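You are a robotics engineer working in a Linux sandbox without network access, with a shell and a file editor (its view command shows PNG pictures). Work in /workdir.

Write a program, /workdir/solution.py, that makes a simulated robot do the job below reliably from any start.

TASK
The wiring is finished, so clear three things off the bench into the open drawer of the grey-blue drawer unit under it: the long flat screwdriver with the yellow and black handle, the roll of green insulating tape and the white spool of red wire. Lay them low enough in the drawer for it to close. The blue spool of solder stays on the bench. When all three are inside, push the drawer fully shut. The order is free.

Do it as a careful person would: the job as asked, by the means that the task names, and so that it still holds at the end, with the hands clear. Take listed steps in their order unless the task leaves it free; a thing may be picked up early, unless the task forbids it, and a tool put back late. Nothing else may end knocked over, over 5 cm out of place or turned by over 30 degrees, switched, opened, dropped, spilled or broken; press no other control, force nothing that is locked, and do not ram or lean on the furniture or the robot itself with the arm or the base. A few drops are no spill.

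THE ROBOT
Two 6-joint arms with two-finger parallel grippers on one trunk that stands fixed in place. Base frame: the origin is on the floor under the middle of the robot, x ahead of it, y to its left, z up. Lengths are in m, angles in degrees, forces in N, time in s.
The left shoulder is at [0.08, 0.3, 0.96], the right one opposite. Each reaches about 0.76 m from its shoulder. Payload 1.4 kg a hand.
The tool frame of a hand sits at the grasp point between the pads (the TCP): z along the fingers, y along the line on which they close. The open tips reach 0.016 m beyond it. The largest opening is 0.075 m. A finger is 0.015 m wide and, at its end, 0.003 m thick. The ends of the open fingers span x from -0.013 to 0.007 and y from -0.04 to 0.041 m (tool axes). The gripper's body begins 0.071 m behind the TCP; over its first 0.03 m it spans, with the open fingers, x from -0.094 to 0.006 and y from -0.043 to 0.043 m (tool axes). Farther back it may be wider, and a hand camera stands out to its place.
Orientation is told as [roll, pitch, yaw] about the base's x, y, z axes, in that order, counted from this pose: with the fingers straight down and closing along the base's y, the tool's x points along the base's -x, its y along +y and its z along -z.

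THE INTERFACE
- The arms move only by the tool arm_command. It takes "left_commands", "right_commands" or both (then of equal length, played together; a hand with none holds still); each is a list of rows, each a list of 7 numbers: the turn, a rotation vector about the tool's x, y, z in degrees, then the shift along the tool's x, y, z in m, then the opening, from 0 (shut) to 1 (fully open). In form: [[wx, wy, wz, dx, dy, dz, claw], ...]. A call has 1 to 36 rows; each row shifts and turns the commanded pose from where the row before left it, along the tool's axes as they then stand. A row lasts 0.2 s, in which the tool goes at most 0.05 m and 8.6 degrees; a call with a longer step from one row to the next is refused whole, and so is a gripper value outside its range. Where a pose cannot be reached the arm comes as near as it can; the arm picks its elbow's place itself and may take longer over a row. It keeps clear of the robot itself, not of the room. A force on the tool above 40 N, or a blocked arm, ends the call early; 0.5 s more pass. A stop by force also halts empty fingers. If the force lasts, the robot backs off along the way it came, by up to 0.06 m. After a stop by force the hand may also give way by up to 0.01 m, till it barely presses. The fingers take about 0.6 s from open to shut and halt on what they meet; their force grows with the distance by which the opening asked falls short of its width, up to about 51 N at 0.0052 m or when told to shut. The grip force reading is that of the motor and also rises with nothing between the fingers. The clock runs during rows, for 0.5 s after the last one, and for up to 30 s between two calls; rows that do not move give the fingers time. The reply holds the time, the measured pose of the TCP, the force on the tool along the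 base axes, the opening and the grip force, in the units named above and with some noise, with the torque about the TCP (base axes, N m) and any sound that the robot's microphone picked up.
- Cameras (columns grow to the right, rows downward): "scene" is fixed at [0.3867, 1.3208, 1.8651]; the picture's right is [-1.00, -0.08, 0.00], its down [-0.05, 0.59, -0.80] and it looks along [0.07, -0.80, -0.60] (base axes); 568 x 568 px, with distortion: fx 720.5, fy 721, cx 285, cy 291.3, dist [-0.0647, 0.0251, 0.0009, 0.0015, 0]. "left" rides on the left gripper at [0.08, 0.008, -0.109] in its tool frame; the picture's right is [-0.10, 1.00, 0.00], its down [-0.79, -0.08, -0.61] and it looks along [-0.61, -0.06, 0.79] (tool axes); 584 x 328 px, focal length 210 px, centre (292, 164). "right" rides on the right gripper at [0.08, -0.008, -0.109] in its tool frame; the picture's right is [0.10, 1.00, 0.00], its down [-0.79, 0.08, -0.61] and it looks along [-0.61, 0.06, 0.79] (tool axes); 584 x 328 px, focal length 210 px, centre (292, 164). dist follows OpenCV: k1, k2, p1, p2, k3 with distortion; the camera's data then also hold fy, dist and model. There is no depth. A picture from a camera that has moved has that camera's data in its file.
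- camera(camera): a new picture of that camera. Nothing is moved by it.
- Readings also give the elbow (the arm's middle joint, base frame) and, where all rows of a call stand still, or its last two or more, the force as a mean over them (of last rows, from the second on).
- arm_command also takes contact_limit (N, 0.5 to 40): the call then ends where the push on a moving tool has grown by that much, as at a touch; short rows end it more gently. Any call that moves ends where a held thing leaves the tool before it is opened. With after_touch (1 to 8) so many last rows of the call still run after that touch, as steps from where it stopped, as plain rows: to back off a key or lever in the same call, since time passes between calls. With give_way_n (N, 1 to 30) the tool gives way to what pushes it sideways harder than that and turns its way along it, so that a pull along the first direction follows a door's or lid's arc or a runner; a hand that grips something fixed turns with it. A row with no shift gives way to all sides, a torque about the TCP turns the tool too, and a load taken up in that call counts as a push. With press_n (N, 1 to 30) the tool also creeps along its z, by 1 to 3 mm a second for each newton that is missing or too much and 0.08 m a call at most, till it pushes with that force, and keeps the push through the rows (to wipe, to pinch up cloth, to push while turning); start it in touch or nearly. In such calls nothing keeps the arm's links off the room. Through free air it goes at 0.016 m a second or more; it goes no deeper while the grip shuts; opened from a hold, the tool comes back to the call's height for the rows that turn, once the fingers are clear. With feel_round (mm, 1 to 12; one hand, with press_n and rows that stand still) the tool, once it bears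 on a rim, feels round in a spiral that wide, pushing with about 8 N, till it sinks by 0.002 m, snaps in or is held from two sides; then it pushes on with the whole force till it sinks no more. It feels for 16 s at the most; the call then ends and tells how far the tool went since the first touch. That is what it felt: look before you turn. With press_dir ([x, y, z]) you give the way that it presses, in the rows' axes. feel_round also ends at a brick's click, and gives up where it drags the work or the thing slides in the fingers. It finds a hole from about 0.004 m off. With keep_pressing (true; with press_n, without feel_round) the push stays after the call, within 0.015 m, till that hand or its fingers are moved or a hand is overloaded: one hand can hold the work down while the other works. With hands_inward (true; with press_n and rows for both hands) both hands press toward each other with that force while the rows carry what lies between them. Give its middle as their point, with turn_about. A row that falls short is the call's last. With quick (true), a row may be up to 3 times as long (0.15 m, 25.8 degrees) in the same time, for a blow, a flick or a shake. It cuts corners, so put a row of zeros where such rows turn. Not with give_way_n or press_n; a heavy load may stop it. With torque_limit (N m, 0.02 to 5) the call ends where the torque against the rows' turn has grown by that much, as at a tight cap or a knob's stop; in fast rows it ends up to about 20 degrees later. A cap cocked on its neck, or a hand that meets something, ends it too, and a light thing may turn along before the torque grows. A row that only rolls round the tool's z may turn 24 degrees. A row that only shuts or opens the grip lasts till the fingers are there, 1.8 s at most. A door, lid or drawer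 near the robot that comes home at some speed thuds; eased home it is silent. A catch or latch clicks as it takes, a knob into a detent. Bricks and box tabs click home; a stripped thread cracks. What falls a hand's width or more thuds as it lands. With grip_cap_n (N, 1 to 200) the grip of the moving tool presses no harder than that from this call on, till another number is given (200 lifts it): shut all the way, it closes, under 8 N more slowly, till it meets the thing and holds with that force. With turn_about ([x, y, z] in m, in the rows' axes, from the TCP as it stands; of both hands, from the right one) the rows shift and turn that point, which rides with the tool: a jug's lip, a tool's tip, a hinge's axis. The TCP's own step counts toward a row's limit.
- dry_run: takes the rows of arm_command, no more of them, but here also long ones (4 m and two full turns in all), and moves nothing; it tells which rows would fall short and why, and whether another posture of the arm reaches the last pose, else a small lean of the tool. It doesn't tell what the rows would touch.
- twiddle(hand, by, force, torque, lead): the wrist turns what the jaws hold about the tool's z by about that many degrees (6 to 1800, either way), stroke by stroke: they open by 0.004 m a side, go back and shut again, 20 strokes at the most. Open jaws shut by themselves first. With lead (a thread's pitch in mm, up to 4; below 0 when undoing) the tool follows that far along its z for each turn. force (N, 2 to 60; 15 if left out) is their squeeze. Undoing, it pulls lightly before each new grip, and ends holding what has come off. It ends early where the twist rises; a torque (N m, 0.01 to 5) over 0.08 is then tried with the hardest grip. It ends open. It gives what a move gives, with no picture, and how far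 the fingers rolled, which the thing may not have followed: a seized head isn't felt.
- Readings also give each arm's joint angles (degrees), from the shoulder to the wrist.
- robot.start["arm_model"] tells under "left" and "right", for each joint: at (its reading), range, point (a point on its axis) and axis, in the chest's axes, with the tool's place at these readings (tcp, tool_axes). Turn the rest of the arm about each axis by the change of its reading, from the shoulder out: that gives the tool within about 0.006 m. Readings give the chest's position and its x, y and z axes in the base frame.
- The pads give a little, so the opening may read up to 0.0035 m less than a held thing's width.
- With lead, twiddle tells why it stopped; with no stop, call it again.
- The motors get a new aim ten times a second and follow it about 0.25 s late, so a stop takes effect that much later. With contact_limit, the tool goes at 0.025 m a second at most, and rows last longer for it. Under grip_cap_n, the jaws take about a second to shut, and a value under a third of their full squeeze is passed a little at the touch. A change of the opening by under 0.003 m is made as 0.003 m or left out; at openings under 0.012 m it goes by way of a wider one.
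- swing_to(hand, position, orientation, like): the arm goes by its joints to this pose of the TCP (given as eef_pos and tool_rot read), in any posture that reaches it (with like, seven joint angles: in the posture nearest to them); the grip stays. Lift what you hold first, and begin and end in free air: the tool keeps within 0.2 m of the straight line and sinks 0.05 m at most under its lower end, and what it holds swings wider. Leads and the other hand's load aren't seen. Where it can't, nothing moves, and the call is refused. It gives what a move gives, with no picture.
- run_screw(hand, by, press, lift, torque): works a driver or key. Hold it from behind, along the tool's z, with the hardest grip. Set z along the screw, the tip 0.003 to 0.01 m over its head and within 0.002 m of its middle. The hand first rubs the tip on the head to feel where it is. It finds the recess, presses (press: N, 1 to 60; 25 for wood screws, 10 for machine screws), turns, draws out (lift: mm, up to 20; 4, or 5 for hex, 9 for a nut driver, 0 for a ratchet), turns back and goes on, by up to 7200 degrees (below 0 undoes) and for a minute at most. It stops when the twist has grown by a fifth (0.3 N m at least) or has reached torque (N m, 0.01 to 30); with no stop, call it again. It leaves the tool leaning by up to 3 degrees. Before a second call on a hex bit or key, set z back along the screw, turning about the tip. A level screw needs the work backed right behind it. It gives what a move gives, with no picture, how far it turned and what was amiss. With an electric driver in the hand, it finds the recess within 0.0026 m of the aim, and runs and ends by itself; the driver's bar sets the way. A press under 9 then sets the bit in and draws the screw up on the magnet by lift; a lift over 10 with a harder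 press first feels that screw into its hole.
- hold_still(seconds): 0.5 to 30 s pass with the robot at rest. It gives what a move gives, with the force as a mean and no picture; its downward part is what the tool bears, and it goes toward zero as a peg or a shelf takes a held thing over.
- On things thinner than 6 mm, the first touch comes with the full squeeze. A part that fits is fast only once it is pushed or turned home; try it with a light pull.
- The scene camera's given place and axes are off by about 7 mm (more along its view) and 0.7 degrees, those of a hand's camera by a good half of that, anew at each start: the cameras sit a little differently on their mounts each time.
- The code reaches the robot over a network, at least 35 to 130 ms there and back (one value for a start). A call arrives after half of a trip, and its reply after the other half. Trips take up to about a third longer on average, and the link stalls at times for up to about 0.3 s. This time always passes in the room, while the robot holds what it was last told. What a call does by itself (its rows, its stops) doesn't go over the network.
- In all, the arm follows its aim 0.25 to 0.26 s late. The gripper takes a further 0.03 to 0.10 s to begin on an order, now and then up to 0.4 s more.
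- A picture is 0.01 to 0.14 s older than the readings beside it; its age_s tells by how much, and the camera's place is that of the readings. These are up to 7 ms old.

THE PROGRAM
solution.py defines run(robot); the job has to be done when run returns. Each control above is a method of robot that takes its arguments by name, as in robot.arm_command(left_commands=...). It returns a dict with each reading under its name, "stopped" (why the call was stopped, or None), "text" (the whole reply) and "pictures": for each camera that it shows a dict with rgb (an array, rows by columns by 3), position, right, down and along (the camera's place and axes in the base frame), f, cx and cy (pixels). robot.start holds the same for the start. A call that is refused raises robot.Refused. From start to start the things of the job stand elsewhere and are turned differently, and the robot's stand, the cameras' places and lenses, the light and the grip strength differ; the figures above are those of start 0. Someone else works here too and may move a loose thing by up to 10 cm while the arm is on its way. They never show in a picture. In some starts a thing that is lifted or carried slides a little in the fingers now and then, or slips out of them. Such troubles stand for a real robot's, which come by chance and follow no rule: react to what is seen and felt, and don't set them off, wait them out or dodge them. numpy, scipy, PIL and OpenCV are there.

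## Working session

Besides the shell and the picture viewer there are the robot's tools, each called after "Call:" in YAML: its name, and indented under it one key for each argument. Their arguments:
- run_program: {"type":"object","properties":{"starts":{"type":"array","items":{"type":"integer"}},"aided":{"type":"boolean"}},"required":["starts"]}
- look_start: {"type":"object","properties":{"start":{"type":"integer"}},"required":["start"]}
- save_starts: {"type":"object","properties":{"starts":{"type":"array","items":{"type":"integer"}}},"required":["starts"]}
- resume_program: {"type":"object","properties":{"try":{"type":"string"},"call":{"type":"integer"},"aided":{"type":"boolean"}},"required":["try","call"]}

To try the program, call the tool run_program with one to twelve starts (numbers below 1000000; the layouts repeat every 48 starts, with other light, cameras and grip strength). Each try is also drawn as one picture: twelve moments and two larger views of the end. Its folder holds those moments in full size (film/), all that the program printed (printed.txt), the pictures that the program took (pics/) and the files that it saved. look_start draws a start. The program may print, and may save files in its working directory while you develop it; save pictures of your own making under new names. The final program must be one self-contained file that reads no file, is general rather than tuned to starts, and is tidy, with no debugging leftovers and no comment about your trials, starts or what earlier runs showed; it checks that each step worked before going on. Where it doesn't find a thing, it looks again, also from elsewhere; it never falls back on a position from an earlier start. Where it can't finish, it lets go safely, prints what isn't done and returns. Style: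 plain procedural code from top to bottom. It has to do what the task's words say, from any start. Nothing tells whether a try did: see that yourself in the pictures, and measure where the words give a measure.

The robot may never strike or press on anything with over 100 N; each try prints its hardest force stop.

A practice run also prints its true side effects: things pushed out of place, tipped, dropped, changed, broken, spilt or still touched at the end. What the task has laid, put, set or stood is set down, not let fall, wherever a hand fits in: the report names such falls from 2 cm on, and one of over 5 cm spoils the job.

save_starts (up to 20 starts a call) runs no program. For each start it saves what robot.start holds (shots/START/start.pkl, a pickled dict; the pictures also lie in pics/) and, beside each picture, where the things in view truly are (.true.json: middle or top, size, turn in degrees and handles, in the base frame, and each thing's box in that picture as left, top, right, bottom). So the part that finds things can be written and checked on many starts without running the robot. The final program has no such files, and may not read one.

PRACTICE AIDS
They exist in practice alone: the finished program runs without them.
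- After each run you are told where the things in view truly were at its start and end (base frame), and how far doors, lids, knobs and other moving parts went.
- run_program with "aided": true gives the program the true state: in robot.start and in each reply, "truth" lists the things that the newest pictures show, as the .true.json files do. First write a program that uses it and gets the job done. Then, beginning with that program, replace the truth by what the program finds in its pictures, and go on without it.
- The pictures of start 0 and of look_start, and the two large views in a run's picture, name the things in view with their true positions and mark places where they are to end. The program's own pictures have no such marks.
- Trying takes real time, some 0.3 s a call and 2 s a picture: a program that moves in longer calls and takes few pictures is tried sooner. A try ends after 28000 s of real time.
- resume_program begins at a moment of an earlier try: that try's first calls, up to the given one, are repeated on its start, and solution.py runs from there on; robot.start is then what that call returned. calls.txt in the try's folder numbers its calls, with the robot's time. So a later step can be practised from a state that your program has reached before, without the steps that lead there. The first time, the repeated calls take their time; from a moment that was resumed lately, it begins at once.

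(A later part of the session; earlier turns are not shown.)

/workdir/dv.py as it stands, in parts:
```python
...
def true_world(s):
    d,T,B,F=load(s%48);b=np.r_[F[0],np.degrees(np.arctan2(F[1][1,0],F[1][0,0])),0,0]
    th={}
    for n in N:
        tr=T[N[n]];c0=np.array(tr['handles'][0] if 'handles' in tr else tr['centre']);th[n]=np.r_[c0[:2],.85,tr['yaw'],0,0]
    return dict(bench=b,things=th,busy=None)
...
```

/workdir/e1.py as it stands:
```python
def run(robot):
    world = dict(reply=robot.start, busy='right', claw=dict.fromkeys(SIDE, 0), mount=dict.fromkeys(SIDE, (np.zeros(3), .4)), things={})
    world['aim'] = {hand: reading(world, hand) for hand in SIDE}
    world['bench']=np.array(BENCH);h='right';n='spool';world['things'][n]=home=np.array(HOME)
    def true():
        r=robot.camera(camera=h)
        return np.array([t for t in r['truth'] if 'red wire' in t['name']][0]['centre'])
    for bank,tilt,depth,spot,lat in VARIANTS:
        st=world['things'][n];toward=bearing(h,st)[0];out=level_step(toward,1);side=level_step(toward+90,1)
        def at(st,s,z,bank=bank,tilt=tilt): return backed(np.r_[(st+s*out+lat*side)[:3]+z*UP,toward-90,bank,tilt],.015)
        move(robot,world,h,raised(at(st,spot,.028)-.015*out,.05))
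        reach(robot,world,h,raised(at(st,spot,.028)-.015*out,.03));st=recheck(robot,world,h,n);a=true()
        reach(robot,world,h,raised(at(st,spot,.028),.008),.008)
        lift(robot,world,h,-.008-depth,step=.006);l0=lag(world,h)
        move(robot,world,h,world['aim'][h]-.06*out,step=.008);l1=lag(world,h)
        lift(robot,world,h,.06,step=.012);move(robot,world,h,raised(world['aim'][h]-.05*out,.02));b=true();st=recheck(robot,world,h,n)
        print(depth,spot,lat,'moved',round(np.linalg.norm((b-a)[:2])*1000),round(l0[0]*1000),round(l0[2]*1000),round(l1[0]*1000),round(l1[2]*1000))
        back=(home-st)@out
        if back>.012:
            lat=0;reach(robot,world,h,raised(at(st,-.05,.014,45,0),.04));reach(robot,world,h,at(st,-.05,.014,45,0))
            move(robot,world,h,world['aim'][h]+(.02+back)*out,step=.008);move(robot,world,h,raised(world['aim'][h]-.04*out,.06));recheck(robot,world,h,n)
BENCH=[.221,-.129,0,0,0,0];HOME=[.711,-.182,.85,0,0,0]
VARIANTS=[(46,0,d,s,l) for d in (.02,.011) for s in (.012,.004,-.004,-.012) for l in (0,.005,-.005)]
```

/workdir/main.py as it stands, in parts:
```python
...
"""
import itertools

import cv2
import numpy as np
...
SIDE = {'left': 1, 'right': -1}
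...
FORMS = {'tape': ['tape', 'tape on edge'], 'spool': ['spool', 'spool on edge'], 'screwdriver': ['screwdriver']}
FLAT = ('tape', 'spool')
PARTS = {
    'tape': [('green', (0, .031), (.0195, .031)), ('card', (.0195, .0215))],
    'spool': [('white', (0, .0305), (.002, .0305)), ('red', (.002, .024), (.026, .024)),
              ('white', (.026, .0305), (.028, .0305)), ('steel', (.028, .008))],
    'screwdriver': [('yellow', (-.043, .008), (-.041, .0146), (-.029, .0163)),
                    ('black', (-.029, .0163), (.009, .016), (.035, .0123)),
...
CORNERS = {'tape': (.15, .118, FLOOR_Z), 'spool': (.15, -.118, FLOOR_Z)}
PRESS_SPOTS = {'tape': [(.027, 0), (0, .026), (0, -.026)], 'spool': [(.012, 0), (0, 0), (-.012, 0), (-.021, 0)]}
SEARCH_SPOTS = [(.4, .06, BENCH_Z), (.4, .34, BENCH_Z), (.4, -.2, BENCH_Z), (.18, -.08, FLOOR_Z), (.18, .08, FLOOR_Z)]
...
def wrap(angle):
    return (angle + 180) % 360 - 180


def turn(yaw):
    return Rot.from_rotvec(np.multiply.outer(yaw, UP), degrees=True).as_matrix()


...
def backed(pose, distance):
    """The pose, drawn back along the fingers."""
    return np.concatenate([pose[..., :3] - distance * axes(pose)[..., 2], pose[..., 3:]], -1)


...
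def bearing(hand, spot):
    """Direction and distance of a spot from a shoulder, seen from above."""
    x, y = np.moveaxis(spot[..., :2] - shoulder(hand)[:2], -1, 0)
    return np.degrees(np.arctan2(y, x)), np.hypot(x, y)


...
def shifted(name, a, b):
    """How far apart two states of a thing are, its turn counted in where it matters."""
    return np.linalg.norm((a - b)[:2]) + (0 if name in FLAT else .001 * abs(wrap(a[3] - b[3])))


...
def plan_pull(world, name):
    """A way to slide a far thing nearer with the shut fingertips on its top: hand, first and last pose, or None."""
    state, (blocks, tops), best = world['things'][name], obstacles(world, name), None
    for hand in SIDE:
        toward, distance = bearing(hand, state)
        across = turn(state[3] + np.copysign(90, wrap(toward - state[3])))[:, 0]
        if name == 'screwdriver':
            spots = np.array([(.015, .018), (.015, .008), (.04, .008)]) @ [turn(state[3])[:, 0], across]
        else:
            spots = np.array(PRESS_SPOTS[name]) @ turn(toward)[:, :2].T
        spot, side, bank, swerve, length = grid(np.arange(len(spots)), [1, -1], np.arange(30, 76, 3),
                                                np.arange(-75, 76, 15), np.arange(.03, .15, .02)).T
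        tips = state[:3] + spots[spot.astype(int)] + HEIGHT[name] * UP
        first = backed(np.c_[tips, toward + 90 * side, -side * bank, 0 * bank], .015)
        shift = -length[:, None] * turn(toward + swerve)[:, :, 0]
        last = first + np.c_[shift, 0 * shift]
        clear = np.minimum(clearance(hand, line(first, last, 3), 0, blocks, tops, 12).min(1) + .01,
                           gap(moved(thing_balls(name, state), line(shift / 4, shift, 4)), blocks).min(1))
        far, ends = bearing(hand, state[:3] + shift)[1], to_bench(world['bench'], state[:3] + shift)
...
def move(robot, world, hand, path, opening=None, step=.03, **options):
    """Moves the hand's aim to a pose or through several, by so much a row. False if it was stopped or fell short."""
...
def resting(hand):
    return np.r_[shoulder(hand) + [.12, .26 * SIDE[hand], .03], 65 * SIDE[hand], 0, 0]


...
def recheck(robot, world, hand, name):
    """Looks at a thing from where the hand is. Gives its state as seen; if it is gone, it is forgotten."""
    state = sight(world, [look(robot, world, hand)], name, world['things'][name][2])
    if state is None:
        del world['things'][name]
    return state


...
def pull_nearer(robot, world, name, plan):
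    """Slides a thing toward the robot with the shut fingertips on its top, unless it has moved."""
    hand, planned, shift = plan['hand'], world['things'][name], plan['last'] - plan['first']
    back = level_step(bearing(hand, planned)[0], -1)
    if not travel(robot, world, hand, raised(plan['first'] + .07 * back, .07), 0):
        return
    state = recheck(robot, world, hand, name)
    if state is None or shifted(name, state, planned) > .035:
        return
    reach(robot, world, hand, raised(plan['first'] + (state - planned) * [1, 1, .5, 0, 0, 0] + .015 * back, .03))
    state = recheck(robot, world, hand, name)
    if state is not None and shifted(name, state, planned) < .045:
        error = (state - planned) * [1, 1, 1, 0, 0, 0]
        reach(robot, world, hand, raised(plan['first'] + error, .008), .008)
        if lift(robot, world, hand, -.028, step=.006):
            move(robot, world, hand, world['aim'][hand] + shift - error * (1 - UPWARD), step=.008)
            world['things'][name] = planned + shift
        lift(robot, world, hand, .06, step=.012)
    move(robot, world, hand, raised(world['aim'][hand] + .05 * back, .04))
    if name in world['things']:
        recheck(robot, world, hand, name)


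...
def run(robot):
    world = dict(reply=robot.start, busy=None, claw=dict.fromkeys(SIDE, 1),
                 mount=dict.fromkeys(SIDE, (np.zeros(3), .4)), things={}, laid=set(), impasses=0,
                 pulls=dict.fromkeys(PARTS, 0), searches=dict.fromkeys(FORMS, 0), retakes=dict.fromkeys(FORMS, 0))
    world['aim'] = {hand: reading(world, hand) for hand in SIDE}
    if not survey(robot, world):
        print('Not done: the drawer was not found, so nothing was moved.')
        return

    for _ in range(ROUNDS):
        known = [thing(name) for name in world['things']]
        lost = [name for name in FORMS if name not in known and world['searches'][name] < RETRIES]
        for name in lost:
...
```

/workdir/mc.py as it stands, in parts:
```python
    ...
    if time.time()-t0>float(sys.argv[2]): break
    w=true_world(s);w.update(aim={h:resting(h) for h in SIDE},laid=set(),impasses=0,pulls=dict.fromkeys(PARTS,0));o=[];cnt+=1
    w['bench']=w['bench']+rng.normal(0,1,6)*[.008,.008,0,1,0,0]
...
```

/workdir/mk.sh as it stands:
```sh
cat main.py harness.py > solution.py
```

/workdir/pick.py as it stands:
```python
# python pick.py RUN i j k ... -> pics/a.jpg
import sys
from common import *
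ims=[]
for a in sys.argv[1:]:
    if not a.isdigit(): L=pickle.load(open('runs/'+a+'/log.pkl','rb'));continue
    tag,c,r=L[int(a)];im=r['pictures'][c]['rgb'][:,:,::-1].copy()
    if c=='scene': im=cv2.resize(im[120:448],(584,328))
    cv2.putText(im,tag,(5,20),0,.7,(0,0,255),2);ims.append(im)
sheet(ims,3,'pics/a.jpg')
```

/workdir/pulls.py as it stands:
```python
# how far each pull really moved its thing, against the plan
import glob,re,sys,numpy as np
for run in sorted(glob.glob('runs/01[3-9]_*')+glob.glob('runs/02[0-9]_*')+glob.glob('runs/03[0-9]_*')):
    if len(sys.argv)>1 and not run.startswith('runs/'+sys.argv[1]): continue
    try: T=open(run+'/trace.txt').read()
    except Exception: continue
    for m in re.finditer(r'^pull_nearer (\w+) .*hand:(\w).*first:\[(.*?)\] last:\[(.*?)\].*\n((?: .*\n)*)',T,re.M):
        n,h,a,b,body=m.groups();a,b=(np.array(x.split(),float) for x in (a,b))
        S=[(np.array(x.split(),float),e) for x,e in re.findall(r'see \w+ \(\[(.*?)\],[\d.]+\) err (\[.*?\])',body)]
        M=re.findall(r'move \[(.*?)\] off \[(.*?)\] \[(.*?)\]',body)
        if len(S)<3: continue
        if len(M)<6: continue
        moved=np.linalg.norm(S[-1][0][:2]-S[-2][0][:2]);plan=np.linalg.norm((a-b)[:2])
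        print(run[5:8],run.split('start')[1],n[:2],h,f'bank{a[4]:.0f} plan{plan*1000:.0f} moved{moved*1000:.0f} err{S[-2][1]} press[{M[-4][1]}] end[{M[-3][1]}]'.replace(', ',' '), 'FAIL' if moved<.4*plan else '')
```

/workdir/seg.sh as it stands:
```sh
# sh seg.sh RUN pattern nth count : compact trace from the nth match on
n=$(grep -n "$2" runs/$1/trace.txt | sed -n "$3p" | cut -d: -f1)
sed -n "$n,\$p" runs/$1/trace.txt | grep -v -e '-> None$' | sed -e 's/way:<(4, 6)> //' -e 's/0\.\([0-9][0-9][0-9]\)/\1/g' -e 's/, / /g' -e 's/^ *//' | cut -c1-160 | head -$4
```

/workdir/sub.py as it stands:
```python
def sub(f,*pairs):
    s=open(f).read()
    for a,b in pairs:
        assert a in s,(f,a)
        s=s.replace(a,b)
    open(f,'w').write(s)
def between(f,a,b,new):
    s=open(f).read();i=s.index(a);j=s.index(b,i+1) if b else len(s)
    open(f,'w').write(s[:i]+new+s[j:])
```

Call:
resume_program:
  try: "022_start219"
  call: 83
  aided: true

```text
start 219: the program ran to its end; ended at 580 s after 456 calls; force stops 0; side effects: none; picture: runs/024_start219/film.png
truly, at the start (base frame, m): flat screwdriver middle [0.569, -0.011, 0.865], turned -95.0 degrees; second drawer inside top [0.498, -0.12, 0.503], turned -90.0 degrees; insulating tape middle [0.684, 0.123, 0.859], turned 104.0 degrees; spool of red wire middle [0.706, -0.185, 0.864], turned -118.0 degrees; second drawer middle [0.441, -0.12, 0.511], slid to 0.25 (shut 0.0, open 0.395); new brass piezo disc middle [0.755, 0.12, 0.85], turned -90.0 degrees; top drawer middle [0.691, -0.12, 0.616], slid to 0.0 (shut 0.0, open 0.395)
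truly, at the end (base frame, m): flat screwdriver middle [0.442, -0.131, 0.518], turned -87.0 degrees; second drawer inside top [0.498, -0.12, 0.503], turned -90.0 degrees; insulating tape middle [0.378, 0.01, 0.512], turned 19.0 degrees; spool of red wire middle [0.692, -0.132, 0.864], turned -111.0 degrees; second drawer middle [0.442, -0.12, 0.511], slid to 0.2496 (shut 0.0, open 0.395); brass tip cleaner middle [0.775, -0.01, 0.859], turned -90.0 degrees; tip cleaner tray middle [0.775, -0.01, 0.854], turned -90.0 degrees; spool of solder middle [0.83, -0.11, 0.864], turned -90.0 degrees; hot glue gun middle [0.898, -0.264, 0.865], turned 171.0 degrees; glue gun trigger middle [0.89, -0.267, 0.865], turned to -0.0 degrees (shut 0.0, open 24.0); new brass piezo disc middle [0.755, 0.12, 0.85], turned -90.0 degrees; top drawer middle [0.691, -0.12, 0.616], slid to 0.0 (shut 0.0, open 0.395); amplifier power key middle [0.952, -0.071, 0.895], slid to -0.0 (shut 0.0, open 0.001); amplifier gain knob middle [0.982, -0.072, 0.903], turned to 0.0 degrees (shut 0.0, open 270.0); test amplifier middle [0.985, -0.1, 0.873], turned -90.0 degrees; glue gun cord middle [1.005, -0.315, 0.857]
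truly, parts that move: second drawer slides from 0 (shut) to 395 (open) mm: 250 at the start, 249.6 to 250 on the way, 249.6 at the end; top drawer slides from 0 (shut) to 395 (open) mm: 0 at the start, 0 to 0 on the way, 0 at the end; glue gun trigger turns from 0 (shut) to 24 (open) degrees: -0 at the start, -0 to -0 on the way, -0 at the end; amplifier power key slides from 0 (shut) to 1 (open) mm: -0 at the start, -0 to -0 on the way, -0 at the end; amplifier gain knob turns from 0 (shut) to 270 (open) degrees: 0 at the start, 0 to 0 on the way, 0 at the end
0.02 0.012 0 moved 8 -12 -25 -21 -25
0.02 0.012 0.005 moved 5 -13 -28 -21 -27
0.02 0.012 -0.005 moved 38 -14 -28 -23 -26
0.02 0.004 0 moved 49 -13 -26 -20 -22
0.02 0.004 0.005 moved 41 -14 -29 -23 -29
0.02 0.004 -0.005 moved 40 -12 -22 -20 -22
0.02 -0.004 0 moved 57 -11 -21 -22 -21
0.02 -0.004 0.005 moved 4 -16 -25 -10 1
0.02 -0.004 -0.005 moved 49 -16 -24 -23 -23
0.02 -0.012 0 moved 63 -15 -24 -26 -24
0.02 -0.012 0.005 moved 23 -17 -27 -24 -27
0.02 -0.012 -0.005 moved 58 -17 -26 -26 -26
0.011 0.012 0 moved 40 -12 -19 -19 -15
0.011 0.012 0.005 moved 11 -11 -15 -19 -14
0.011 0.012 -0.005 moved 34 -11 -13 -18 -13
0.011 0.004 0 moved 47 -14 -18 -20 -15
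0.011 0.004 0.005 moved 5 -12 -17 -16 -10
0.011 0.004 -0.005 moved 30 -13 -18 -21 -18
0.011 -0.004 0 moved 59 -11 -14 -21 -14
0.011 -0.004 0.005 moved 4 -15 -18 -13 7
0.011 -0.004 -0.005 moved 50 -14 -18 -23 -18
0.011 -0.012 0 moved 64 -13 -15 -22 -15
0.011 -0.012 0.005 moved 3 -14 -18 -9 8
0.011 -0.012 -0.005 moved 56 -12 -13 -20 -13
```

```bash
cd /workdir && python - <<'E'
from sub import *
between('e1.py','VARIANTS=',None,"VARIANTS=[(46,0,.018,s,l) for s in (.004,-.004,-.012,-.018) for l in (0,.005,-.008,-.013)]+[(b,0,.018,s,l) for b in (36,62) for s in (-.004,-.012) for l in (.005,-.008)]\n")
sub('e1.py',("move(robot,world,h,world['aim'][h]-.06*out,step=.008)","move(robot,world,h,[world['aim'][h]+.01*side,world['aim'][h]-.01*side,world['aim'][h],world['aim'][h]-.06*out],step=.006)"),("print(depth,","print(bank,"))
E
cat main.py e1.py > solution.py
```

```text
(no output)
```

Call:
resume_program:
  try: "022_start219"
  call: 83
  aided: true

```text
start 219: the program ran to its end; ended at 562 s after 389 calls; force stops 0; side effects: none; picture: runs/025_start219/film.png
truly, at the start (base frame, m): flat screwdriver middle [0.569, -0.011, 0.865], turned -95.0 degrees; second drawer inside top [0.498, -0.12, 0.503], turned -90.0 degrees; insulating tape middle [0.684, 0.123, 0.859], turned 104.0 degrees; spool of red wire middle [0.706, -0.185, 0.864], turned -118.0 degrees; second drawer middle [0.441, -0.12, 0.511], slid to 0.25 (shut 0.0, open 0.395); new brass piezo disc middle [0.755, 0.12, 0.85], turned -90.0 degrees; top drawer middle [0.691, -0.12, 0.616], slid to 0.0 (shut 0.0, open 0.395)
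truly, at the end (base frame, m): flat screwdriver middle [0.442, -0.131, 0.518], turned -87.0 degrees; second drawer inside top [0.498, -0.12, 0.503], turned -90.0 degrees; insulating tape middle [0.378, 0.01, 0.512], turned 19.0 degrees; spool of red wire middle [0.687, -0.121, 0.864], turned -74.0 degrees; second drawer middle [0.442, -0.12, 0.511], slid to 0.2496 (shut 0.0, open 0.395); brass tip cleaner middle [0.775, -0.01, 0.859], turned -90.0 degrees; tip cleaner tray middle [0.775, -0.01, 0.854], turned -90.0 degrees; spool of solder middle [0.83, -0.11, 0.864], turned -90.0 degrees; new brass piezo disc middle [0.755, 0.12, 0.85], turned -90.0 degrees; hot glue gun middle [0.898, -0.264, 0.865], turned 171.0 degrees; glue gun trigger middle [0.89, -0.267, 0.865], turned to -0.0 degrees (shut 0.0, open 24.0); top drawer middle [0.691, -0.12, 0.616], slid to 0.0 (shut 0.0, open 0.395); amplifier power key middle [0.952, -0.071, 0.895], slid to -0.0 (shut 0.0, open 0.001); amplifier gain knob middle [0.982, -0.072, 0.903], turned to 0.0 degrees (shut 0.0, open 270.0); test amplifier middle [0.985, -0.1, 0.873], turned -90.0 degrees; glue gun cord middle [1.005, -0.315, 0.857]
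truly, parts that move: second drawer slides from 0 (shut) to 395 (open) mm: 250 at the start, 249.6 to 250 on the way, 249.6 at the end; top drawer slides from 0 (shut) to 395 (open) mm: 0 at the start, 0 to 0 on the way, 0 at the end; glue gun trigger turns from 0 (shut) to 24 (open) degrees: -0 at the start, -0 to -0 on the way, -0 at the end; amplifier power key slides from 0 (shut) to 1 (open) mm: -0 at the start, -0 to -0 on the way, -0 at the end; amplifier gain knob turns from 0 (shut) to 270 (open) degrees: 0 at the start, 0 to 0 on the way, 0 at the end
46 0.004 0 moved 2 -10 -22 -20 -22
46 0.004 0.005 moved 1 -13 -25 -9 -6
46 0.004 -0.008 moved 2 -13 -25 -14 -13
46 0.004 -0.013 moved 1 -11 -21 -8 -2
46 -0.004 0 moved 57 -12 -20 -20 -17
46 -0.004 0.005 moved 1 -12 -19 -11 6
46 -0.004 -0.008 moved 0 -15 -21 -12 5
46 -0.004 -0.013 moved 32 -16 -23 -25 -22
46 -0.012 0 moved 64 -14 -16 -23 -16
46 -0.012 0.005 moved 1 -13 -17 -9 10
46 -0.012 -0.008 moved 2 -15 -18 -10 8
46 -0.012 -0.013 moved 1 -17 -21 -12 6
46 -0.018 0 moved 69 -18 -19 -26 -18
46 -0.018 0.005 moved 1 -19 -22 -14 5
46 -0.018 -0.008 moved 0 -18 -19 -13 7
46 -0.018 -0.013 moved 1 -19 -18 -15 8
36 -0.004 0.005 moved 45 -19 -10 -23 -10
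36 -0.004 -0.008 moved 42 -16 -10 -22 -9
36 -0.012 0.005 moved 54 -23 -22 -28 -21
36 -0.012 -0.008 moved 54 -18 -15 -23 -14
62 -0.004 0.005 moved 41 -14 -16 -19 -15
62 -0.004 -0.008 moved 43 -13 -16 -19 -16
62 -0.012 0.005 moved 30 -11 -12 -18 -12
62 -0.012 -0.008 moved 46 -9 -12 -15 -11
```

```bash
cd /workdir && python - <<'E'
from sub import *
between('e1.py','VARIANTS=',None,"VARIANTS=[(b,0,.018,s,l) for b in (50,60,70) for s in (.027,.037) for l in (.005,-.008)]+[(46,t,.018,.004,l) for t in (15,-15) for l in (.008,0,-.008)]+[(b,0,.018,.004,l) for b in (54,66) for l in (.007,-.01)]\n")
sub('e1.py',("move(robot,world,h,[world['aim'][h]+.01*side,world['aim'][h]-.01*side,world['aim'][h],world['aim'][h]-.06*out],step=.006)","move(robot,world,h,world['aim'][h]-.06*out,step=.008)"),("print(bank,","print(bank,tilt,"),("lat=0;reach","lat=np.clip((st-home)@side*.25,-.006,.006);reach"))
E
cat main.py e1.py > solution.py
```

```text
(no output)
```

Call:
resume_program:
  try: "022_start219"
  call: 83
  aided: true

```text
start 219: the program ran to its end; ended at 561 s after 422 calls; force stops 0; side effects: none; picture: runs/026_start219/film.png
truly, at the start (base frame, m): flat screwdriver middle [0.569, -0.011, 0.865], turned -95.0 degrees; second drawer inside top [0.498, -0.12, 0.503], turned -90.0 degrees; insulating tape middle [0.684, 0.123, 0.859], turned 104.0 degrees; spool of red wire middle [0.706, -0.185, 0.864], turned -118.0 degrees; second drawer middle [0.441, -0.12, 0.511], slid to 0.25 (shut 0.0, open 0.395); new brass piezo disc middle [0.755, 0.12, 0.85], turned -90.0 degrees; top drawer middle [0.691, -0.12, 0.616], slid to 0.0 (shut 0.0, open 0.395)
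truly, at the end (base frame, m): flat screwdriver middle [0.442, -0.131, 0.518], turned -87.0 degrees; second drawer inside top [0.498, -0.12, 0.503], turned -90.0 degrees; insulating tape middle [0.378, 0.01, 0.512], turned 19.0 degrees; spool of red wire middle [0.701, -0.168, 0.864], turned -42.0 degrees; second drawer middle [0.442, -0.12, 0.511], slid to 0.2496 (shut 0.0, open 0.395); spool of solder middle [0.83, -0.11, 0.864], turned -90.0 degrees; brass tip cleaner middle [0.775, -0.01, 0.859], turned -90.0 degrees; tip cleaner tray middle [0.775, -0.01, 0.854], turned -90.0 degrees; hot glue gun middle [0.898, -0.264, 0.865], turned 171.0 degrees; glue gun trigger middle [0.89, -0.267, 0.865], turned to -0.0 degrees (shut 0.0, open 24.0); top drawer middle [0.691, -0.12, 0.616], slid to 0.0 (shut 0.0, open 0.395); new brass piezo disc middle [0.755, 0.12, 0.85], turned -90.0 degrees; amplifier power key middle [0.952, -0.071, 0.895], slid to -0.0 (shut 0.0, open 0.001); test amplifier middle [0.985, -0.1, 0.873], turned -90.0 degrees; amplifier gain knob middle [0.982, -0.072, 0.903], turned to 0.0 degrees (shut 0.0, open 270.0); glue gun cord middle [1.005, -0.315, 0.857]
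truly, parts that move: second drawer slides from 0 (shut) to 395 (open) mm: 250 at the start, 249.6 to 250 on the way, 249.6 at the end; top drawer slides from 0 (shut) to 395 (open) mm: 0 at the start, 0 to 0 on the way, 0 at the end; glue gun trigger turns from 0 (shut) to 24 (open) degrees: -0 at the start, -0 to -0 on the way, -0 at the end; amplifier power key slides from 0 (shut) to 1 (open) mm: -0 at the start, -0 to -0 on the way, -0 at the end; amplifier gain knob turns from 0 (shut) to 270 (open) degrees: 0 at the start, 0 to 0 on the way, 0 at the end
50 0 0.027 0.005 moved 64 -9 -21 -19 -21
50 0 0.027 -0.008 moved 65 -11 -22 -20 -22
50 0 0.037 0.005 moved 61 -7 -15 -16 -15
50 0 0.037 -0.008 moved 62 -7 -13 -15 -13
60 0 0.027 0.005 moved 57 -11 -20 -17 -20
60 0 0.027 -0.008 moved 56 -10 -19 -16 -18
60 0 0.037 0.005 moved 57 -10 -19 -17 -20
60 0 0.037 -0.008 moved 62 -11 -20 -17 -20
70 0 0.027 0.005 moved 52 -11 -22 -17 -22
70 0 0.027 -0.008 moved 54 -10 -21 -16 -21
70 0 0.037 0.005 moved 56 -10 -16 -16 -17
70 0 0.037 -0.008 moved 53 -12 -21 -17 -23
46 15 0.004 0.008 moved 4 -18 -26 -26 -26
46 15 0.004 0 moved 45 -15 -23 -24 -19
46 15 0.004 -0.008 moved 42 -18 -27 -26 -25
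46 -15 0.004 0.008 moved 51 -16 -25 -23 -24
46 -15 0.004 0 moved 46 -15 -24 -22 -22
46 -15 0.004 -0.008 moved 6 -13 -22 -20 -21
54 0 0.004 0.007 moved 42 -14 -23 -22 -23
54 0 0.004 -0.01 moved 49 -14 -22 -21 -22
66 0 0.004 0.007 moved 43 -12 -25 -18 -24
66 0 0.004 -0.01 moved 38 -11 -23 -18 -22
```

```bash
cd /workdir && python - <<'E'
from sub import *
sub('main.py',
("PRESS_SPOTS = {'tape': [(.027, 0), (0, .026), (0, -.026)], 'spool': [(.012, 0), (0, 0), (-.012, 0), (-.021, 0)]}",
"""PRESS_SPOTS = {'tape': [(.027, 0), (.036, 0), (0, .026), (0, -.026)],
               'spool': [(.032, 0), (.004, 0), (-.01, 0), (-.021, 0)],
               'screwdriver': [(.018, .015), (.008, .015), (.008, .04)]}"""),
('''        across = turn(state[3] + np.copysign(90, wrap(toward - state[3])))[:, 0]
        if name == 'screwdriver':
            spots = np.array([(.015, .018), (.015, .008), (.04, .008)]) @ [turn(state[3])[:, 0], across]
        else:
            spots = np.array(PRESS_SPOTS[name]) @ turn(toward)[:, :2].T
''','''        across = turn(state[3] + np.copysign(90, wrap(toward - state[3])))[:, 0]
        away_and_aside = turn(toward).T[:2] if name in FLAT else [across, turn(state[3])[:, 0]]
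        spots = np.roll(PRESS_SPOTS[name], -world['misses'][name], 0) @ away_and_aside
'''),
('''    """A way to slide a far thing nearer with the shut fingertips on its top: hand, first and last pose, or None."""''',
 '''    """A way to slide a far thing nearer with the shut fingertips, or None. After a miss the next spot is favoured."""'''),
('''    if name in world['things']:
        recheck(robot, world, hand, name)
''','''    state = recheck(robot, world, hand, name) if name in world['things'] else None
    if state is not None and shifted(name, state, planned) < .015:
        world['misses'][name] += 1
'''),
('''    world = dict(reply=robot.start, busy=None, claw=dict.fromkeys(SIDE, 1),
                 mount=dict.fromkeys(SIDE, (np.zeros(3), .4)), things={}, laid=set(), impasses=0,
                 pulls=dict.fromkeys(PARTS, 0), searches=dict.fromkeys(FORMS, 0), retakes=dict.fromkeys(FORMS, 0))
''','''    world = dict(reply=robot.start, busy=None, claw=dict.fromkeys(SIDE, 1),
                 mount=dict.fromkeys(SIDE, (np.zeros(3), .4)), things={}, laid=set(),
                 pulls=Counter(), misses=Counter(), searches=Counter(), retakes=Counter(), impasses=0)
'''),
("import itertools\n","import itertools\nfrom collections import Counter\n"))
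sub('mc.py',("pulls=dict.fromkeys(PARTS,0)","pulls=Counter(),misses=Counter()"))
E
cat m2.txt; python - <<'E'
from dv import *
import collections
C=collections.Counter()
for s in range(0,48):
    w=true_world(s);w['aim']={h:resting(h) for h in SIDE};w['misses']=Counter()
    for n in ('spool',):
        p=plan_pull(w,n)
        if p:
            h=p['hand'];tip=backed(p['first'],-.015);a=bearing(h,w['things'][n])
            print(f"{s}:{a[1]*100:.0f}/{(bearing(h,tip)[1]-a[1])*1000:.0f}/{p['first'][4]:.0f}",end=' ')
E
```

```text
32 ok Pta Sta32 moved Psp Ssp27 Psc Ssc-1
32 ok Pta Sta33 moved Ssp23 Psc Psc Ssc-1
32 ok moved Pta Sta37 Psp Ssp36 Psc Psc Ssc7
32 ok Pta Sta31 Psp Ssp35 moved Ssc-6
0:78/-21/72 1:72/4/66 2:66/32/-54 3:69/32/63 5:68/32/57 6:60/32/-36 8:72/4/60 9:73/4/-66 10:76/-21/-69 12:73/4/69 14:74/4/-69 15:76/-21/69 16:78/-21/75 17:66/32/54 18:79/-21/-72 19:64/32/45 20:71/32/69 21:61/32/39 22:67/32/54 23:61/32/39 25:65/32/48 26:59/32/33 27:66/32/51 28:59/32/36 29:62/32/42 30:76/-21/69 31:79/-21/-72 32:69/32/60 33:65/32/48 34:77/-21/72 35:63/32/45 36:77/-21/-72 37:69/32/63 38:77/-21/72 39:68/32/57 40:64/32/45 41:77/-21/75 43:68/32/-57 44:63/32/42 45:64/32/48 46:76/-21/69 47:67/32/57 
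```

```bash
cd /workdir && sh mk.sh; awk 'length>120{print FNR": "length}' main.py; tail -1 m2.txt
```

```text
225 jobs
```

Call:
run_program:
  starts: [238,243,260,267,272,277,283,287]
  aided: true

```text
start 238: the program ran to its end; ended at 202 s after 114 calls; force stops 0; side effects: none; picture: runs/027_start238/film.png
truly, at the start (base frame, m): flat screwdriver middle [0.588, -0.051, 0.865], turned -9.0 degrees; second drawer inside top [0.498, -0.07, 0.503], turned -90.0 degrees; insulating tape middle [0.64, 0.169, 0.859], turned 2.0 degrees; spool of red wire middle [0.628, -0.211, 0.864], turned -122.0 degrees; second drawer middle [0.441, -0.07, 0.511], slid to 0.25 (shut 0.0, open 0.395); new brass piezo disc middle [0.755, 0.17, 0.85], turned -90.0 degrees
truly, at the end (base frame, m): insulating tape middle [0.624, 0.047, 0.512], turned -81.0 degrees; second drawer middle [0.691, -0.07, 0.511], slid to -0.0 (shut 0.0, open 0.395)
truly, parts that move: second drawer slides from 0 (shut) to 395 (open) mm: 250 at the start, -0 to 250 on the way, -0 at the end; top drawer slides from 0 (shut) to 395 (open) mm: 0 at the start, 0 to 0 on the way, 0 at the end; amplifier gain knob turns from 0 (shut) to 270 (open) degrees: 0 at the start, 0 to 0 on the way, 0 at the end; third drawer slides from 0 (shut) to 395 (open) mm: 0 at the start, 0 to 0 on the way, 0 at the end; bottom drawer slides from 0 (shut) to 395 (open) mm: 0 at the start, 0 to 0 on the way, 0 at the end; glue gun trigger turns from 0 (shut) to 24 (open) degrees: -0 at the start, -0 to -0 on the way, -0 at the end

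start 243: the program ran to its end; ended at 208 s after 126 calls; force stops 0; side effects: none; picture: runs/027_start243/film.png
truly, at the start (base frame, m): flat screwdriver middle [0.579, -0.125, 0.865], turned -60.0 degrees; second drawer inside top [0.498, -0.07, 0.503], turned -90.0 degrees; insulating tape middle [0.522, 0.096, 0.859], turned 44.0 degrees; spool of red wire middle [0.739, -0.168, 0.864], turned -13.0 degrees; second drawer middle [0.441, -0.07, 0.511], slid to 0.25 (shut 0.0, open 0.395); new brass piezo disc middle [0.755, 0.17, 0.85], turned -90.0 degrees
truly, at the end (base frame, m): insulating tape middle [0.618, 0.019, 0.512], turned -32.0 degrees; second drawer middle [0.691, -0.07, 0.511], slid to -0.0 (shut 0.0, open 0.395)
truly, parts that move: second drawer slides from 0 (shut) to 395 (open) mm: 250 at the start, 0 to 250 on the way, -0 at the end; top drawer slides from 0 (shut) to 395 (open) mm: 0 at the start, 0 to 0 on the way, 0 at the end; third drawer slides from 0 (shut) to 395 (open) mm: 0 at the start, 0 to 0 on the way, 0 at the end; bottom drawer slides from 0 (shut) to 395 (open) mm: 0 at the start, 0 to 0 on the way, 0 at the end; glue gun trigger turns from 0 (shut) to 24 (open) degrees: -0 at the start, -0 to -0 on the way, -0 at the end; amplifier gain knob turns from 0 (shut) to 270 (open) degrees: 0 at the start, 0 to 0 on the way, 0 at the end; fume fan switch turns from -12 (shut) to 12 (open) degrees: -12 at the start, -12 to -12 on the way, -12 at the end

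start 260: the program ran to its end; ended at 206 s after 120 calls; force stops 0; side effects: none; picture: runs/027_start260/film.png
truly, at the start (base frame, m): flat screwdriver middle [0.588, 0.002, 0.865], turned -77.0 degrees; second drawer inside top [0.548, -0.07, 0.503], turned -90.0 degrees; insulating tape middle [0.6, 0.279, 0.859], turned -137.0 degrees; spool of red wire middle [0.767, -0.298, 0.864], turned -110.0 degrees; second drawer middle [0.491, -0.07, 0.511], slid to 0.25 (shut 0.0, open 0.395); new brass piezo disc middle [0.805, 0.17, 0.85], turned -90.0 degrees
truly, at the end (base frame, m): flat screwdriver middle [0.698, -0.108, 0.518], turned -84.0 degrees; insulating tape middle [0.672, 0.033, 0.512], turned 127.0 degrees; second drawer middle [0.741, -0.07, 0.511], slid to -0.0 (shut 0.0, open 0.395)
truly, parts that move: second drawer slides from 0 (shut) to 395 (open) mm: 250 at the start, -0 to 250 on the way, -0 at the end; top drawer slides from 0 (shut) to 395 (open) mm: 0 at the start, 0 to 0 on the way, 0 at the end; third drawer slides from 0 (shut) to 395 (open) mm: 0 at the start, 0 to 0 on the way, 0 at the end; bottom drawer slides from 0 (shut) to 395 (open) mm: 0 at the start, 0 to 0 on the way, 0 at the end; amplifier power key slides from 0 (shut) to 1 (open) mm: -0 at the start, -0 to -0 on the way, -0 at the end; glue gun trigger turns from 0 (shut) to 24 (open) degrees: -0 at the start, -0 to -0 on the way, -0 at the end; fume fan switch turns from -12 (shut) to 12 (open) degrees: -12 at the start, -12 to -12 on the way, -12 at the end

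start 267: the program ran to its end; ended at 216 s after 127 calls; force stops 0; side effects: none; picture: runs/027_start267/film.png
truly, at the start (base frame, m): flat screwdriver middle [0.569, -0.011, 0.865], turned -95.0 degrees; second drawer inside top [0.498, -0.12, 0.503], turned -90.0 degrees; insulating tape middle [0.684, 0.123, 0.859], turned 104.0 degrees; spool of red wire middle [0.706, -0.185, 0.864], turned -118.0 degrees; second drawer middle [0.441, -0.12, 0.511], slid to 0.25 (shut 0.0, open 0.395); new brass piezo disc middle [0.755, 0.12, 0.85], turned -90.0 degrees; top drawer middle [0.691, -0.12, 0.616], slid to 0.0 (shut 0.0, open 0.395)
truly, at the end (base frame, m): flat screwdriver middle [0.694, -0.138, 0.518], turned -88.0 degrees; insulating tape middle [0.63, 0.004, 0.512], turned 39.0 degrees; second drawer middle [0.691, -0.12, 0.511], slid to -0.0 (shut 0.0, open 0.395)
truly, parts that move: second drawer slides from 0 (shut) to 395 (open) mm: 250 at the start, -0 to 250 on the way, -0 at the end; top drawer slides from 0 (shut) to 395 (open) mm: 0 at the start, 0 to 0 on the way, 0 at the end; amplifier power key slides from 0 (shut) to 1 (open) mm: -0 at the start, -0 to -0 on the way, -0 at the end; amplifier gain knob turns from 0 (shut) to 270 (open) degrees: 0 at the start, 0 to 0 on the way, 0 at the end; glue gun trigger turns from 0 (shut) to 24 (open) degrees: -0 at the start, -0 to -0 on the way, -0 at the end; third drawer slides from 0 (shut) to 395 (open) mm: 0 at the start, 0 to 0 on the way, 0 at the end; bottom drawer slides from 0 (shut) to 395 (open) mm: 0 at the start, 0 to 0 on the way, 0 at the end

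start 272: the program ran to its end; ended at 289 s after 173 calls; force stops 0; side effects: none; picture: runs/027_start272/film.png
truly, at the start (base frame, m): flat screwdriver middle [0.696, -0.066, 0.865], turned -68.0 degrees; second drawer inside top [0.598, -0.07, 0.503], turned -90.0 degrees; insulating tape middle [0.714, 0.116, 0.859], turned -23.0 degrees; spool of red wire middle [0.748, -0.312, 0.864], turned -121.0 degrees; second drawer middle [0.541, -0.07, 0.511], slid to 0.25 (shut 0.0, open 0.395)
truly, at the end (base frame, m): insulating tape middle [0.714, 0.03, 0.512], turned -112.0 degrees; second drawer middle [0.791, -0.07, 0.511], slid to -0.0 (shut 0.0, open 0.395)
truly, parts that move: second drawer slides from 0 (shut) to 395 (open) mm: 250 at the start, 0 to 250.1 on the way, -0 at the end; top drawer slides from 0 (shut) to 395 (open) mm: 0 at the start, 0 to 0 on the way, 0 at the end; amplifier power key slides from 0 (shut) to 1 (open) mm: -0 at the start, -0 to -0 on the way, -0 at the end; amplifier gain knob turns from 0 (shut) to 270 (open) degrees: 0 at the start, 0 to 0 on the way, 0 at the end; glue gun trigger turns from 0 (shut) to 24 (open) degrees: -0 at the start, -0 to -0 on the way, -0 at the end; third drawer slides from 0 (shut) to 395 (open) mm: 0 at the start, 0 to 0 on the way, 0 at the end; bottom drawer slides from 0 (shut) to 395 (open) mm: 0 at the start, 0 to 0 on the way, 0 at the end; fume fan switch turns from -12 (shut) to 12 (open) degrees: -12 at the start, -12 to -12 on the way, -12 at the end

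start 277: the program ran to its end; ended at 214 s after 120 calls; force stops 0; side effects: none; picture: runs/027_start277/film.png
truly, at the start (base frame, m): flat screwdriver middle [0.563, -0.045, 0.865], turned -149.0 degrees; second drawer inside top [0.498, -0.02, 0.503], turned -90.0 degrees; insulating tape middle [0.535, 0.297, 0.859], turned 116.0 degrees; spool of red wire middle [0.728, -0.113, 0.864], turned -113.0 degrees; second drawer middle [0.441, -0.02, 0.511], slid to 0.25 (shut 0.0, open 0.395); new brass piezo disc middle [0.755, 0.22, 0.85], turned -90.0 degrees; brass tip cleaner middle [0.775, 0.09, 0.859], turned -90.0 degrees; tip cleaner tray middle [0.775, 0.09, 0.854], turned -90.0 degrees
truly, at the end (base frame, m): insulating tape middle [0.617, 0.088, 0.512], turned 20.0 degrees; second drawer middle [0.691, -0.02, 0.511], slid to -0.0 (shut 0.0, open 0.395)
truly, parts that move: second drawer slides from 0 (shut) to 395 (open) mm: 250 at the start, -0 to 250 on the way, -0 at the end; top drawer slides from 0 (shut) to 395 (open) mm: 0 at the start, 0 to 0 on the way, 0 at the end; third drawer slides from 0 (shut) to 395 (open) mm: 0 at the start, 0 to 0 on the way, 0 at the end; bottom drawer slides from 0 (shut) to 395 (open) mm: 0 at the start, 0 to 0 on the way, 0 at the end; glue gun trigger turns from 0 (shut) to 24 (open) degrees: -0 at the start, -0 to -0 on the way, -0 at the end; amplifier gain knob turns from 0 (shut) to 270 (open) degrees: 0 at the start, 0 to 0 on the way, 0 at the end; fume fan switch turns from -12 (shut) to 12 (open) degrees: -12 at the start, -12 to -12 on the way, -12 at the end

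start 283: the program ran to its end; ended at 233 s after 138 calls; force stops 0; side effects: none; picture: runs/027_start283/film.png
truly, at the start (base frame, m): flat screwdriver middle [0.675, 0.037, 0.865], turned 178.0 degrees; second drawer inside top [0.548, -0.07, 0.503], turned -90.0 degrees; insulating tape middle [0.724, 0.187, 0.859], turned -161.0 degrees; spool of red wire middle [0.556, -0.164, 0.864], turned 125.0 degrees; second drawer middle [0.491, -0.07, 0.511], slid to 0.25 (shut 0.0, open 0.395); new brass piezo disc middle [0.805, 0.17, 0.85], turned -90.0 degrees
truly, at the end (base frame, m): flat screwdriver middle [0.699, -0.034, 0.518], turned 62.0 degrees; spool of red wire middle [0.669, -0.18, 0.517], turned -162.0 degrees; second drawer middle [0.741, -0.07, 0.511], slid to -0.0 (shut 0.0, open 0.395)
truly, parts that move: second drawer slides from 0 (shut) to 395 (open) mm: 250 at the start, -0 to 250 on the way, -0 at the end; top drawer slides from 0 (shut) to 395 (open) mm: 0 at the start, 0 to 0 on the way, 0 at the end; glue gun trigger turns from 0 (shut) to 24 (open) degrees: -0 at the start, -0 to -0 on the way, -0 at the end; third drawer slides from 0 (shut) to 395 (open) mm: 0 at the start, 0 to 0 on the way, 0 at the end; bottom drawer slides from 0 (shut) to 395 (open) mm: 0 at the start, 0 to 0 on the way, 0 at the end; amplifier gain knob turns from 0 (shut) to 270 (open) degrees: 0 at the start, 0 to 0 on the way, 0 at the end

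start 287: the program ran to its end; ended at 302 s after 165 calls; force stops 0; side effects: flat screwdriver was dropped, not set down; picture: runs/027_start287/film.png
truly, at the start (base frame, m): flat screwdriver middle [0.715, 0.095, 0.865], turned -100.0 degrees; second drawer inside top [0.548, 0.03, 0.503], turned -90.0 degrees; insulating tape middle [0.592, 0.263, 0.859], turned 140.0 degrees; spool of red wire middle [0.73, -0.231, 0.864], turned 59.0 degrees; second drawer middle [0.491, 0.03, 0.511], slid to 0.25 (shut 0.0, open 0.395); new brass piezo disc middle [0.805, 0.27, 0.85], turned -90.0 degrees
truly, at the end (base frame, m): flat screwdriver middle [0.678, -0.003, 0.515], turned 46.0 degrees; spool of red wire middle [0.679, -0.075, 0.517], turned 144.0 degrees; second drawer middle [0.741, 0.03, 0.511], slid to -0.0 (shut 0.0, open 0.395)
truly, parts that move: second drawer slides from 0 (shut) to 395 (open) mm: 250 at the start, -0 to 250.3 on the way, -0 at the end; top drawer slides from 0 (shut) to 395 (open) mm: 0 at the start, 0 to 0 on the way, 0 at the end; third drawer slides from 0 (shut) to 395 (open) mm: 0 at the start, 0 to 0 on the way, 0 at the end; bottom drawer slides from 0 (shut) to 395 (open) mm: 0 at the start, 0 to 0 on the way, 0 at the end; glue gun trigger turns from 0 (shut) to 24 (open) degrees: -0 at the start, -0 to -0 on the way, -0 at the end; fume fan switch turns from -12 (shut) to 12 (open) degrees: -12 at the start, -12 to -12 on the way, -12 at the end; amplifier gain knob turns from 0 (shut) to 270 (open) degrees: 0 at the start, 0 to 0 on the way, 0 at the end; amplifier power key slides from 0 (shut) to 1 (open) mm: -0 at the start, -0 to -0 on the way, -0 at the end
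```

```bash
cd /workdir && python summ.py 027 | cut -c1-170; python pulls.py 027 | cut -c5-; sh seg.sh 027_start287 "^store screwdriver" 1 14 | cut -c1-130
```

```text
238 Tta Sta Tspx Tsp Ssp Tsc Ssc Dc | ta z512 gap17, sp z517 gap29, sc z518 gap25, bench 1,-3,1
243 Tta Sta Tsc Ssc Psp Tsp Ssp Dc | ta z512 gap44, sp z517 gap6, sc z518 gap44, bench -5,-4,0
260 Tta Sta Tsc Ssc Psp Tsp Ssp Dc | ta z512 gap31, sp z517 gap21, sc z518 gap20, bench 3,-11,0
267 Tsc Ssc Pta Tta Sta Psp Tsp Ssp Dc | ta z512 gap10, sp z517 gap35, sc z518 gap41, bench -1,-13,-0
272 Pta Tta Sta Psp Tsp Ssp Psc Psc Psc Tsc Ssc Dc | ta z512 gap36, sp z517 gap31, sc z510 gap38, bench -12,2,-0
277 Tta Sta Tsc Ssc Psp Tsp Ssp Dc | ta z512 gap27, sp z517 gap4, sc z518 gap21, bench -8,1,-0
283 Tsp Ssp Pta Tta Sta Wsc Wsc Tsc Ssc Dc | ta z512 gap28, sp z517 gap25, sc z518 gap34, bench -9,-9,0
287 Tta Sta Psp Tsp Ssp Psc Psc Psc Tsc Ssc~33.4>0.0 ?sc Lsc Dc | ta z512 gap11, sp z517 gap29, sc z515 gap5, bench -5,3,-0
      Ssc #127 >> ['heard: thud', 'stopped in row 13 (left hand): the held thing left the tool; the commanded pose is now the measured 
243 sp r bank-60 plan130 moved137 err[2 1 9] press[5 2 26] end[14 1 25] 
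260 sp r bank69 plan130 moved127 err[2 3 -1] press[6 -4 29] end[14 2 30] 
267 ta l bank45 plan90 moved71 err[0 -5 15] press[12 -4 28] end[16 -3 19] 
267 sp r bank48 plan90 moved103 err[-3 1 14] press[5 -1 20] end[14 4 19] 
272 ta l bank-51 plan90 moved109 err[10 5 -10] press[9 -4 31] end[18 -6 30] 
272 sp r bank57 plan110 moved124 err[3 0 4] press[5 -1 23] end[14 0 22] 
272 sc r bank-51 plan70 moved29 err[4 4 3] press[2 2 15] end[11 16 25] 
272 sc r bank-48 plan50 moved26 err[5 7 0] press[5 3 21] end[11 17 28] 
272 sc r bank-42 plan30 moved15 err[5 4 -1] press[3 3 14] end[10 19 20] 
277 sp r bank-57 plan110 moved125 err[-2 1 18] press[8 4 26] end[14 1 25] 
283 ta l bank-51 plan109 moved126 err[2 -1 6] press[6 -1 21] end[13 -3 20] 
287 sp r bank51 plan90 moved106 err[-4 6 14] press[4 0 20] end[15 -1 19] 
287 sc l bank-51 plan110 moved28 err[5 -5 -11] press[5 0 23] end[1 -4 0] FAIL
287 sc l bank-48 plan90 moved17 err[8 -6 -15] press[5 0 20] end[0 -5 5] FAIL
287 sc l bank-42 plan71 moved16 err[2 -3 -11] press[2 0 16] end[12 -14 24] FAIL
store screwdriver {score:018 hand:left hold:(012,019) width:032 opening:056 grasp:[658 154 869 -93 30 20] state:[465 073 503 -80 0
#126 t205.5 l move [638 160 936 -90 31 20] off [-5 -1 -14] [0 -1 0] F[-1 -1 -2] w33.4 g31 elb59
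#127 >> ['heard: thud' 'stopped in row 13 (left hand): the held thing left the tool; the commanded pose is now the measured one']
#127 t209.2 l move [414 074 923 -81 30 20] off [0 0 0] [0 0 0] F[-1 1 0] w0.0 g0 elb112 STOPPED
#128 t212.5 l move [638 160 936 -90 31 20] off [-1 -1 4] [0 0 0] F[-8 2 -2] w0.0 g40 elb57
#129 t213.7 l move [614 177 954 -90 31 20] off [2 -1 -4] [0 0 0] F[7 -1 2] w56.4 g0 elb66
#130 picture 30 left
see screwdriver ([810 192 848 -73 -4 -4],420) err [425 238 345] -119 tilt101
search screwdriver
park 
#131 t221.8 l move [180 560 990 65 0 0] off [-1 -1 2] [0 0 1] F[-4 -6 -4] w0.0 g29 elb89
#132 picture 31 scene
inspect screwdriver [0.67 093 0.85]
#133 t227.3 l move [606 130 962 -30 0 40] off [-1 4 4] [0 0 0] F[-11 4 -3] w0.0 g28 elb55
```

```bash
cd /workdir && sh seg.sh 027_start287 "^take screwdriver" 1 14 | cut -c1-130; python pick.py 027_start287 27 28 29; ls runs/027_start287/pics | sed -n 1,200p | grep -c png; ls runs/027_start287/pics | grep png | tail -25 | tr '\n' ' '
```

```text
take screwdriver {score:018 hand:left hold:(012,019) width:032 opening:056 grasp:[658 154 869 -93 30 20] state:[465 073 503 -80 0 
#117 t195.7 l move [622 183 954 -93 30 20] off [-4 -2 2] [0 0 0] F[4 -2 2] w55.9 g0 elb62
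#118 picture 27 left
see screwdriver ([654 159 843 -91 -6 -3],748) err [5 -3 -7] -2 tilt79
#119 t198.2 l move [642 163 888 -91 30 20] off [-1 2 8] [0 1 0] F[-1 2 0] w55.9 g0 elb63
#120 t199.0 l move [639 159 883 -91 30 20] off [0 1 9] [0 1 0] F[1 1 1] w55.9 g0 elb65
#121 picture 28 left
see screwdriver ([653 159 841 -91 -6 -1],758) err [4 -3 -9] -2 tilt79
#122 t200.8 l move [653 148 851 -91 30 20] off [-1 3 23] [1 1 0] F[-10 3 4] w55.9 g0 elb61
#123 picture 29 left
see screwdriver ([653 159 840 -91 -6 0],746) err [4 -3 -10] -2 tilt79
#124 t201.9 l move [653 148 859 -91 30 20] off [-1 3 15] [1 1 0] F[-12 4 2] w55.8 g0 elb61
#125 t203.5 l move [653 148 859 -91 30 20] off [0 1 11] [0 1 0] F[-2 1 2] w33.4 g30 elb60
-> True
39
061_right.png 070_right.png 073_right.png 075_right.png 077_right.png 096_right.png 098_right.png 104_left.png 108_left.png 118_left.png 120_left.png 122_left.png 129_left.png 132_left.png 134_left.png 141_left.png 145_left.png 148_left.png 150_left.png 158_left.png 161_scene.png 163_left.png 165_left.png 169_right.png 174_left.png 
```

View /workdir/pics/a.jpg

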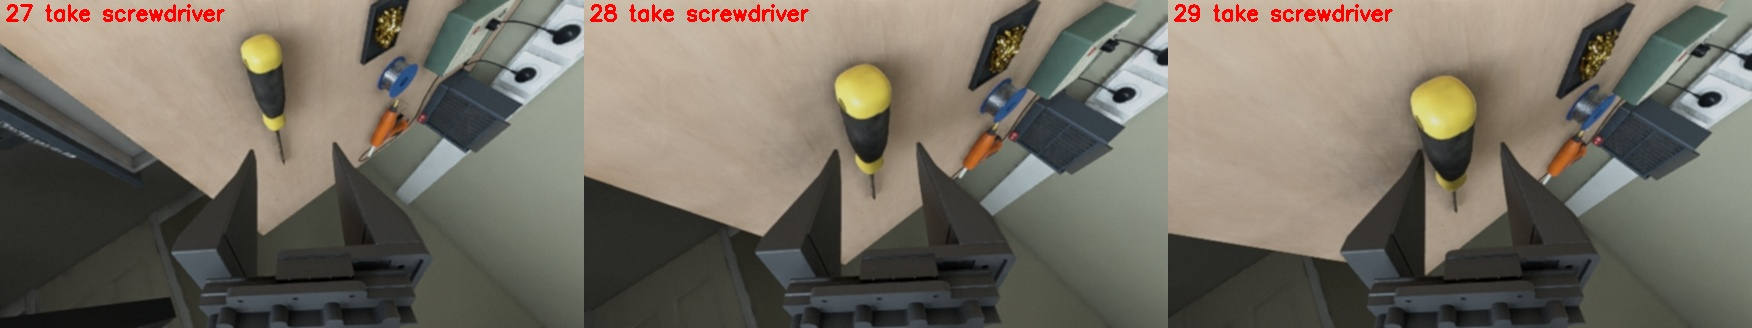

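```bash
cd /workdir && for r in runs/01[79]_* runs/02[0-27]_*; do grep "^store screwdriver" $r/trace.txt | head -1 | sed -e 's/.*score:\([-0-9.]*\).*grasp:\[[^ ]* [^ ]* [^ ]* [^ ]* \([^ ]*\) \([^ ]*\)\].*/\2/' | tr -d '-' ; done | sort -n | uniq -c | tr '\n' ';'; echo; grep -h "left the tool" runs/01[5-9]_*/trace.txt runs/02[0-27]_*/trace.txt | wc -l; for r in runs/01[5-9]_* runs/02[0-27]_*; do awk -v r=$r '/^ *store /{n=$2;k=0;b=$0;sub(/.*grasp:\[/,"",b);sub(/\].*/,"",b)} /FORCED/{n=""} / move /{k++; if(n!="" && k<6 && ($0~/ w0\.0 / || $0~/STOPPED/)){getline nx; if(k==2||k==3){getline n2} if(nx!~/FORCED/&&n2!~/FORCED/)print r,n,"move",k,b;n=""}}' $r/trace.txt; done | grep -v -e 020_ -e 021_ | cut -c6-
```

```text
      5 0;      4 5;      4 10;     10 15;      7 20;      8 25;      2 30;
17
015_start9 screwdriver move 1 0.581 -0.121 0.869 82 -15 25
016_start70 tape move 2 0.613 0.185 0.869 -10 0 35
016_start70 spool move 2 0.617 -0.213 0.869 10 0 35
016_start73 screwdriver move 1 0.628 -0.204 0.869 76 -20 25
017_start108 tape move 1 0.561 0.314 0.869 0 0 30
017_start108 screwdriver move 1 0.625 0.027 0.869 -44 15 40
017_start135 screwdriver move 2 0.581 0.087 0.869 33 -15 30
019_start70 spool move 2 0.658 -0.203 0.869 10 0 40
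022_start198 tape move 1 0.304 0.562 0.869 50 0 25
022_start198 tape move 1 0.299 0.552 0.869 50 0 25
022_start198 screwdriver move 1 0.492 0.532 0.869 -40 10 10
022_start219 tape move 1 0.600 0.162 0.869 -10 0 30
027_start287 screwdriver move 2 0.658 0.154 0.869 -93 30 20awk: fatal: cannot open file `runs/018_start110/trace.txt' for reading: No such file or directory
```

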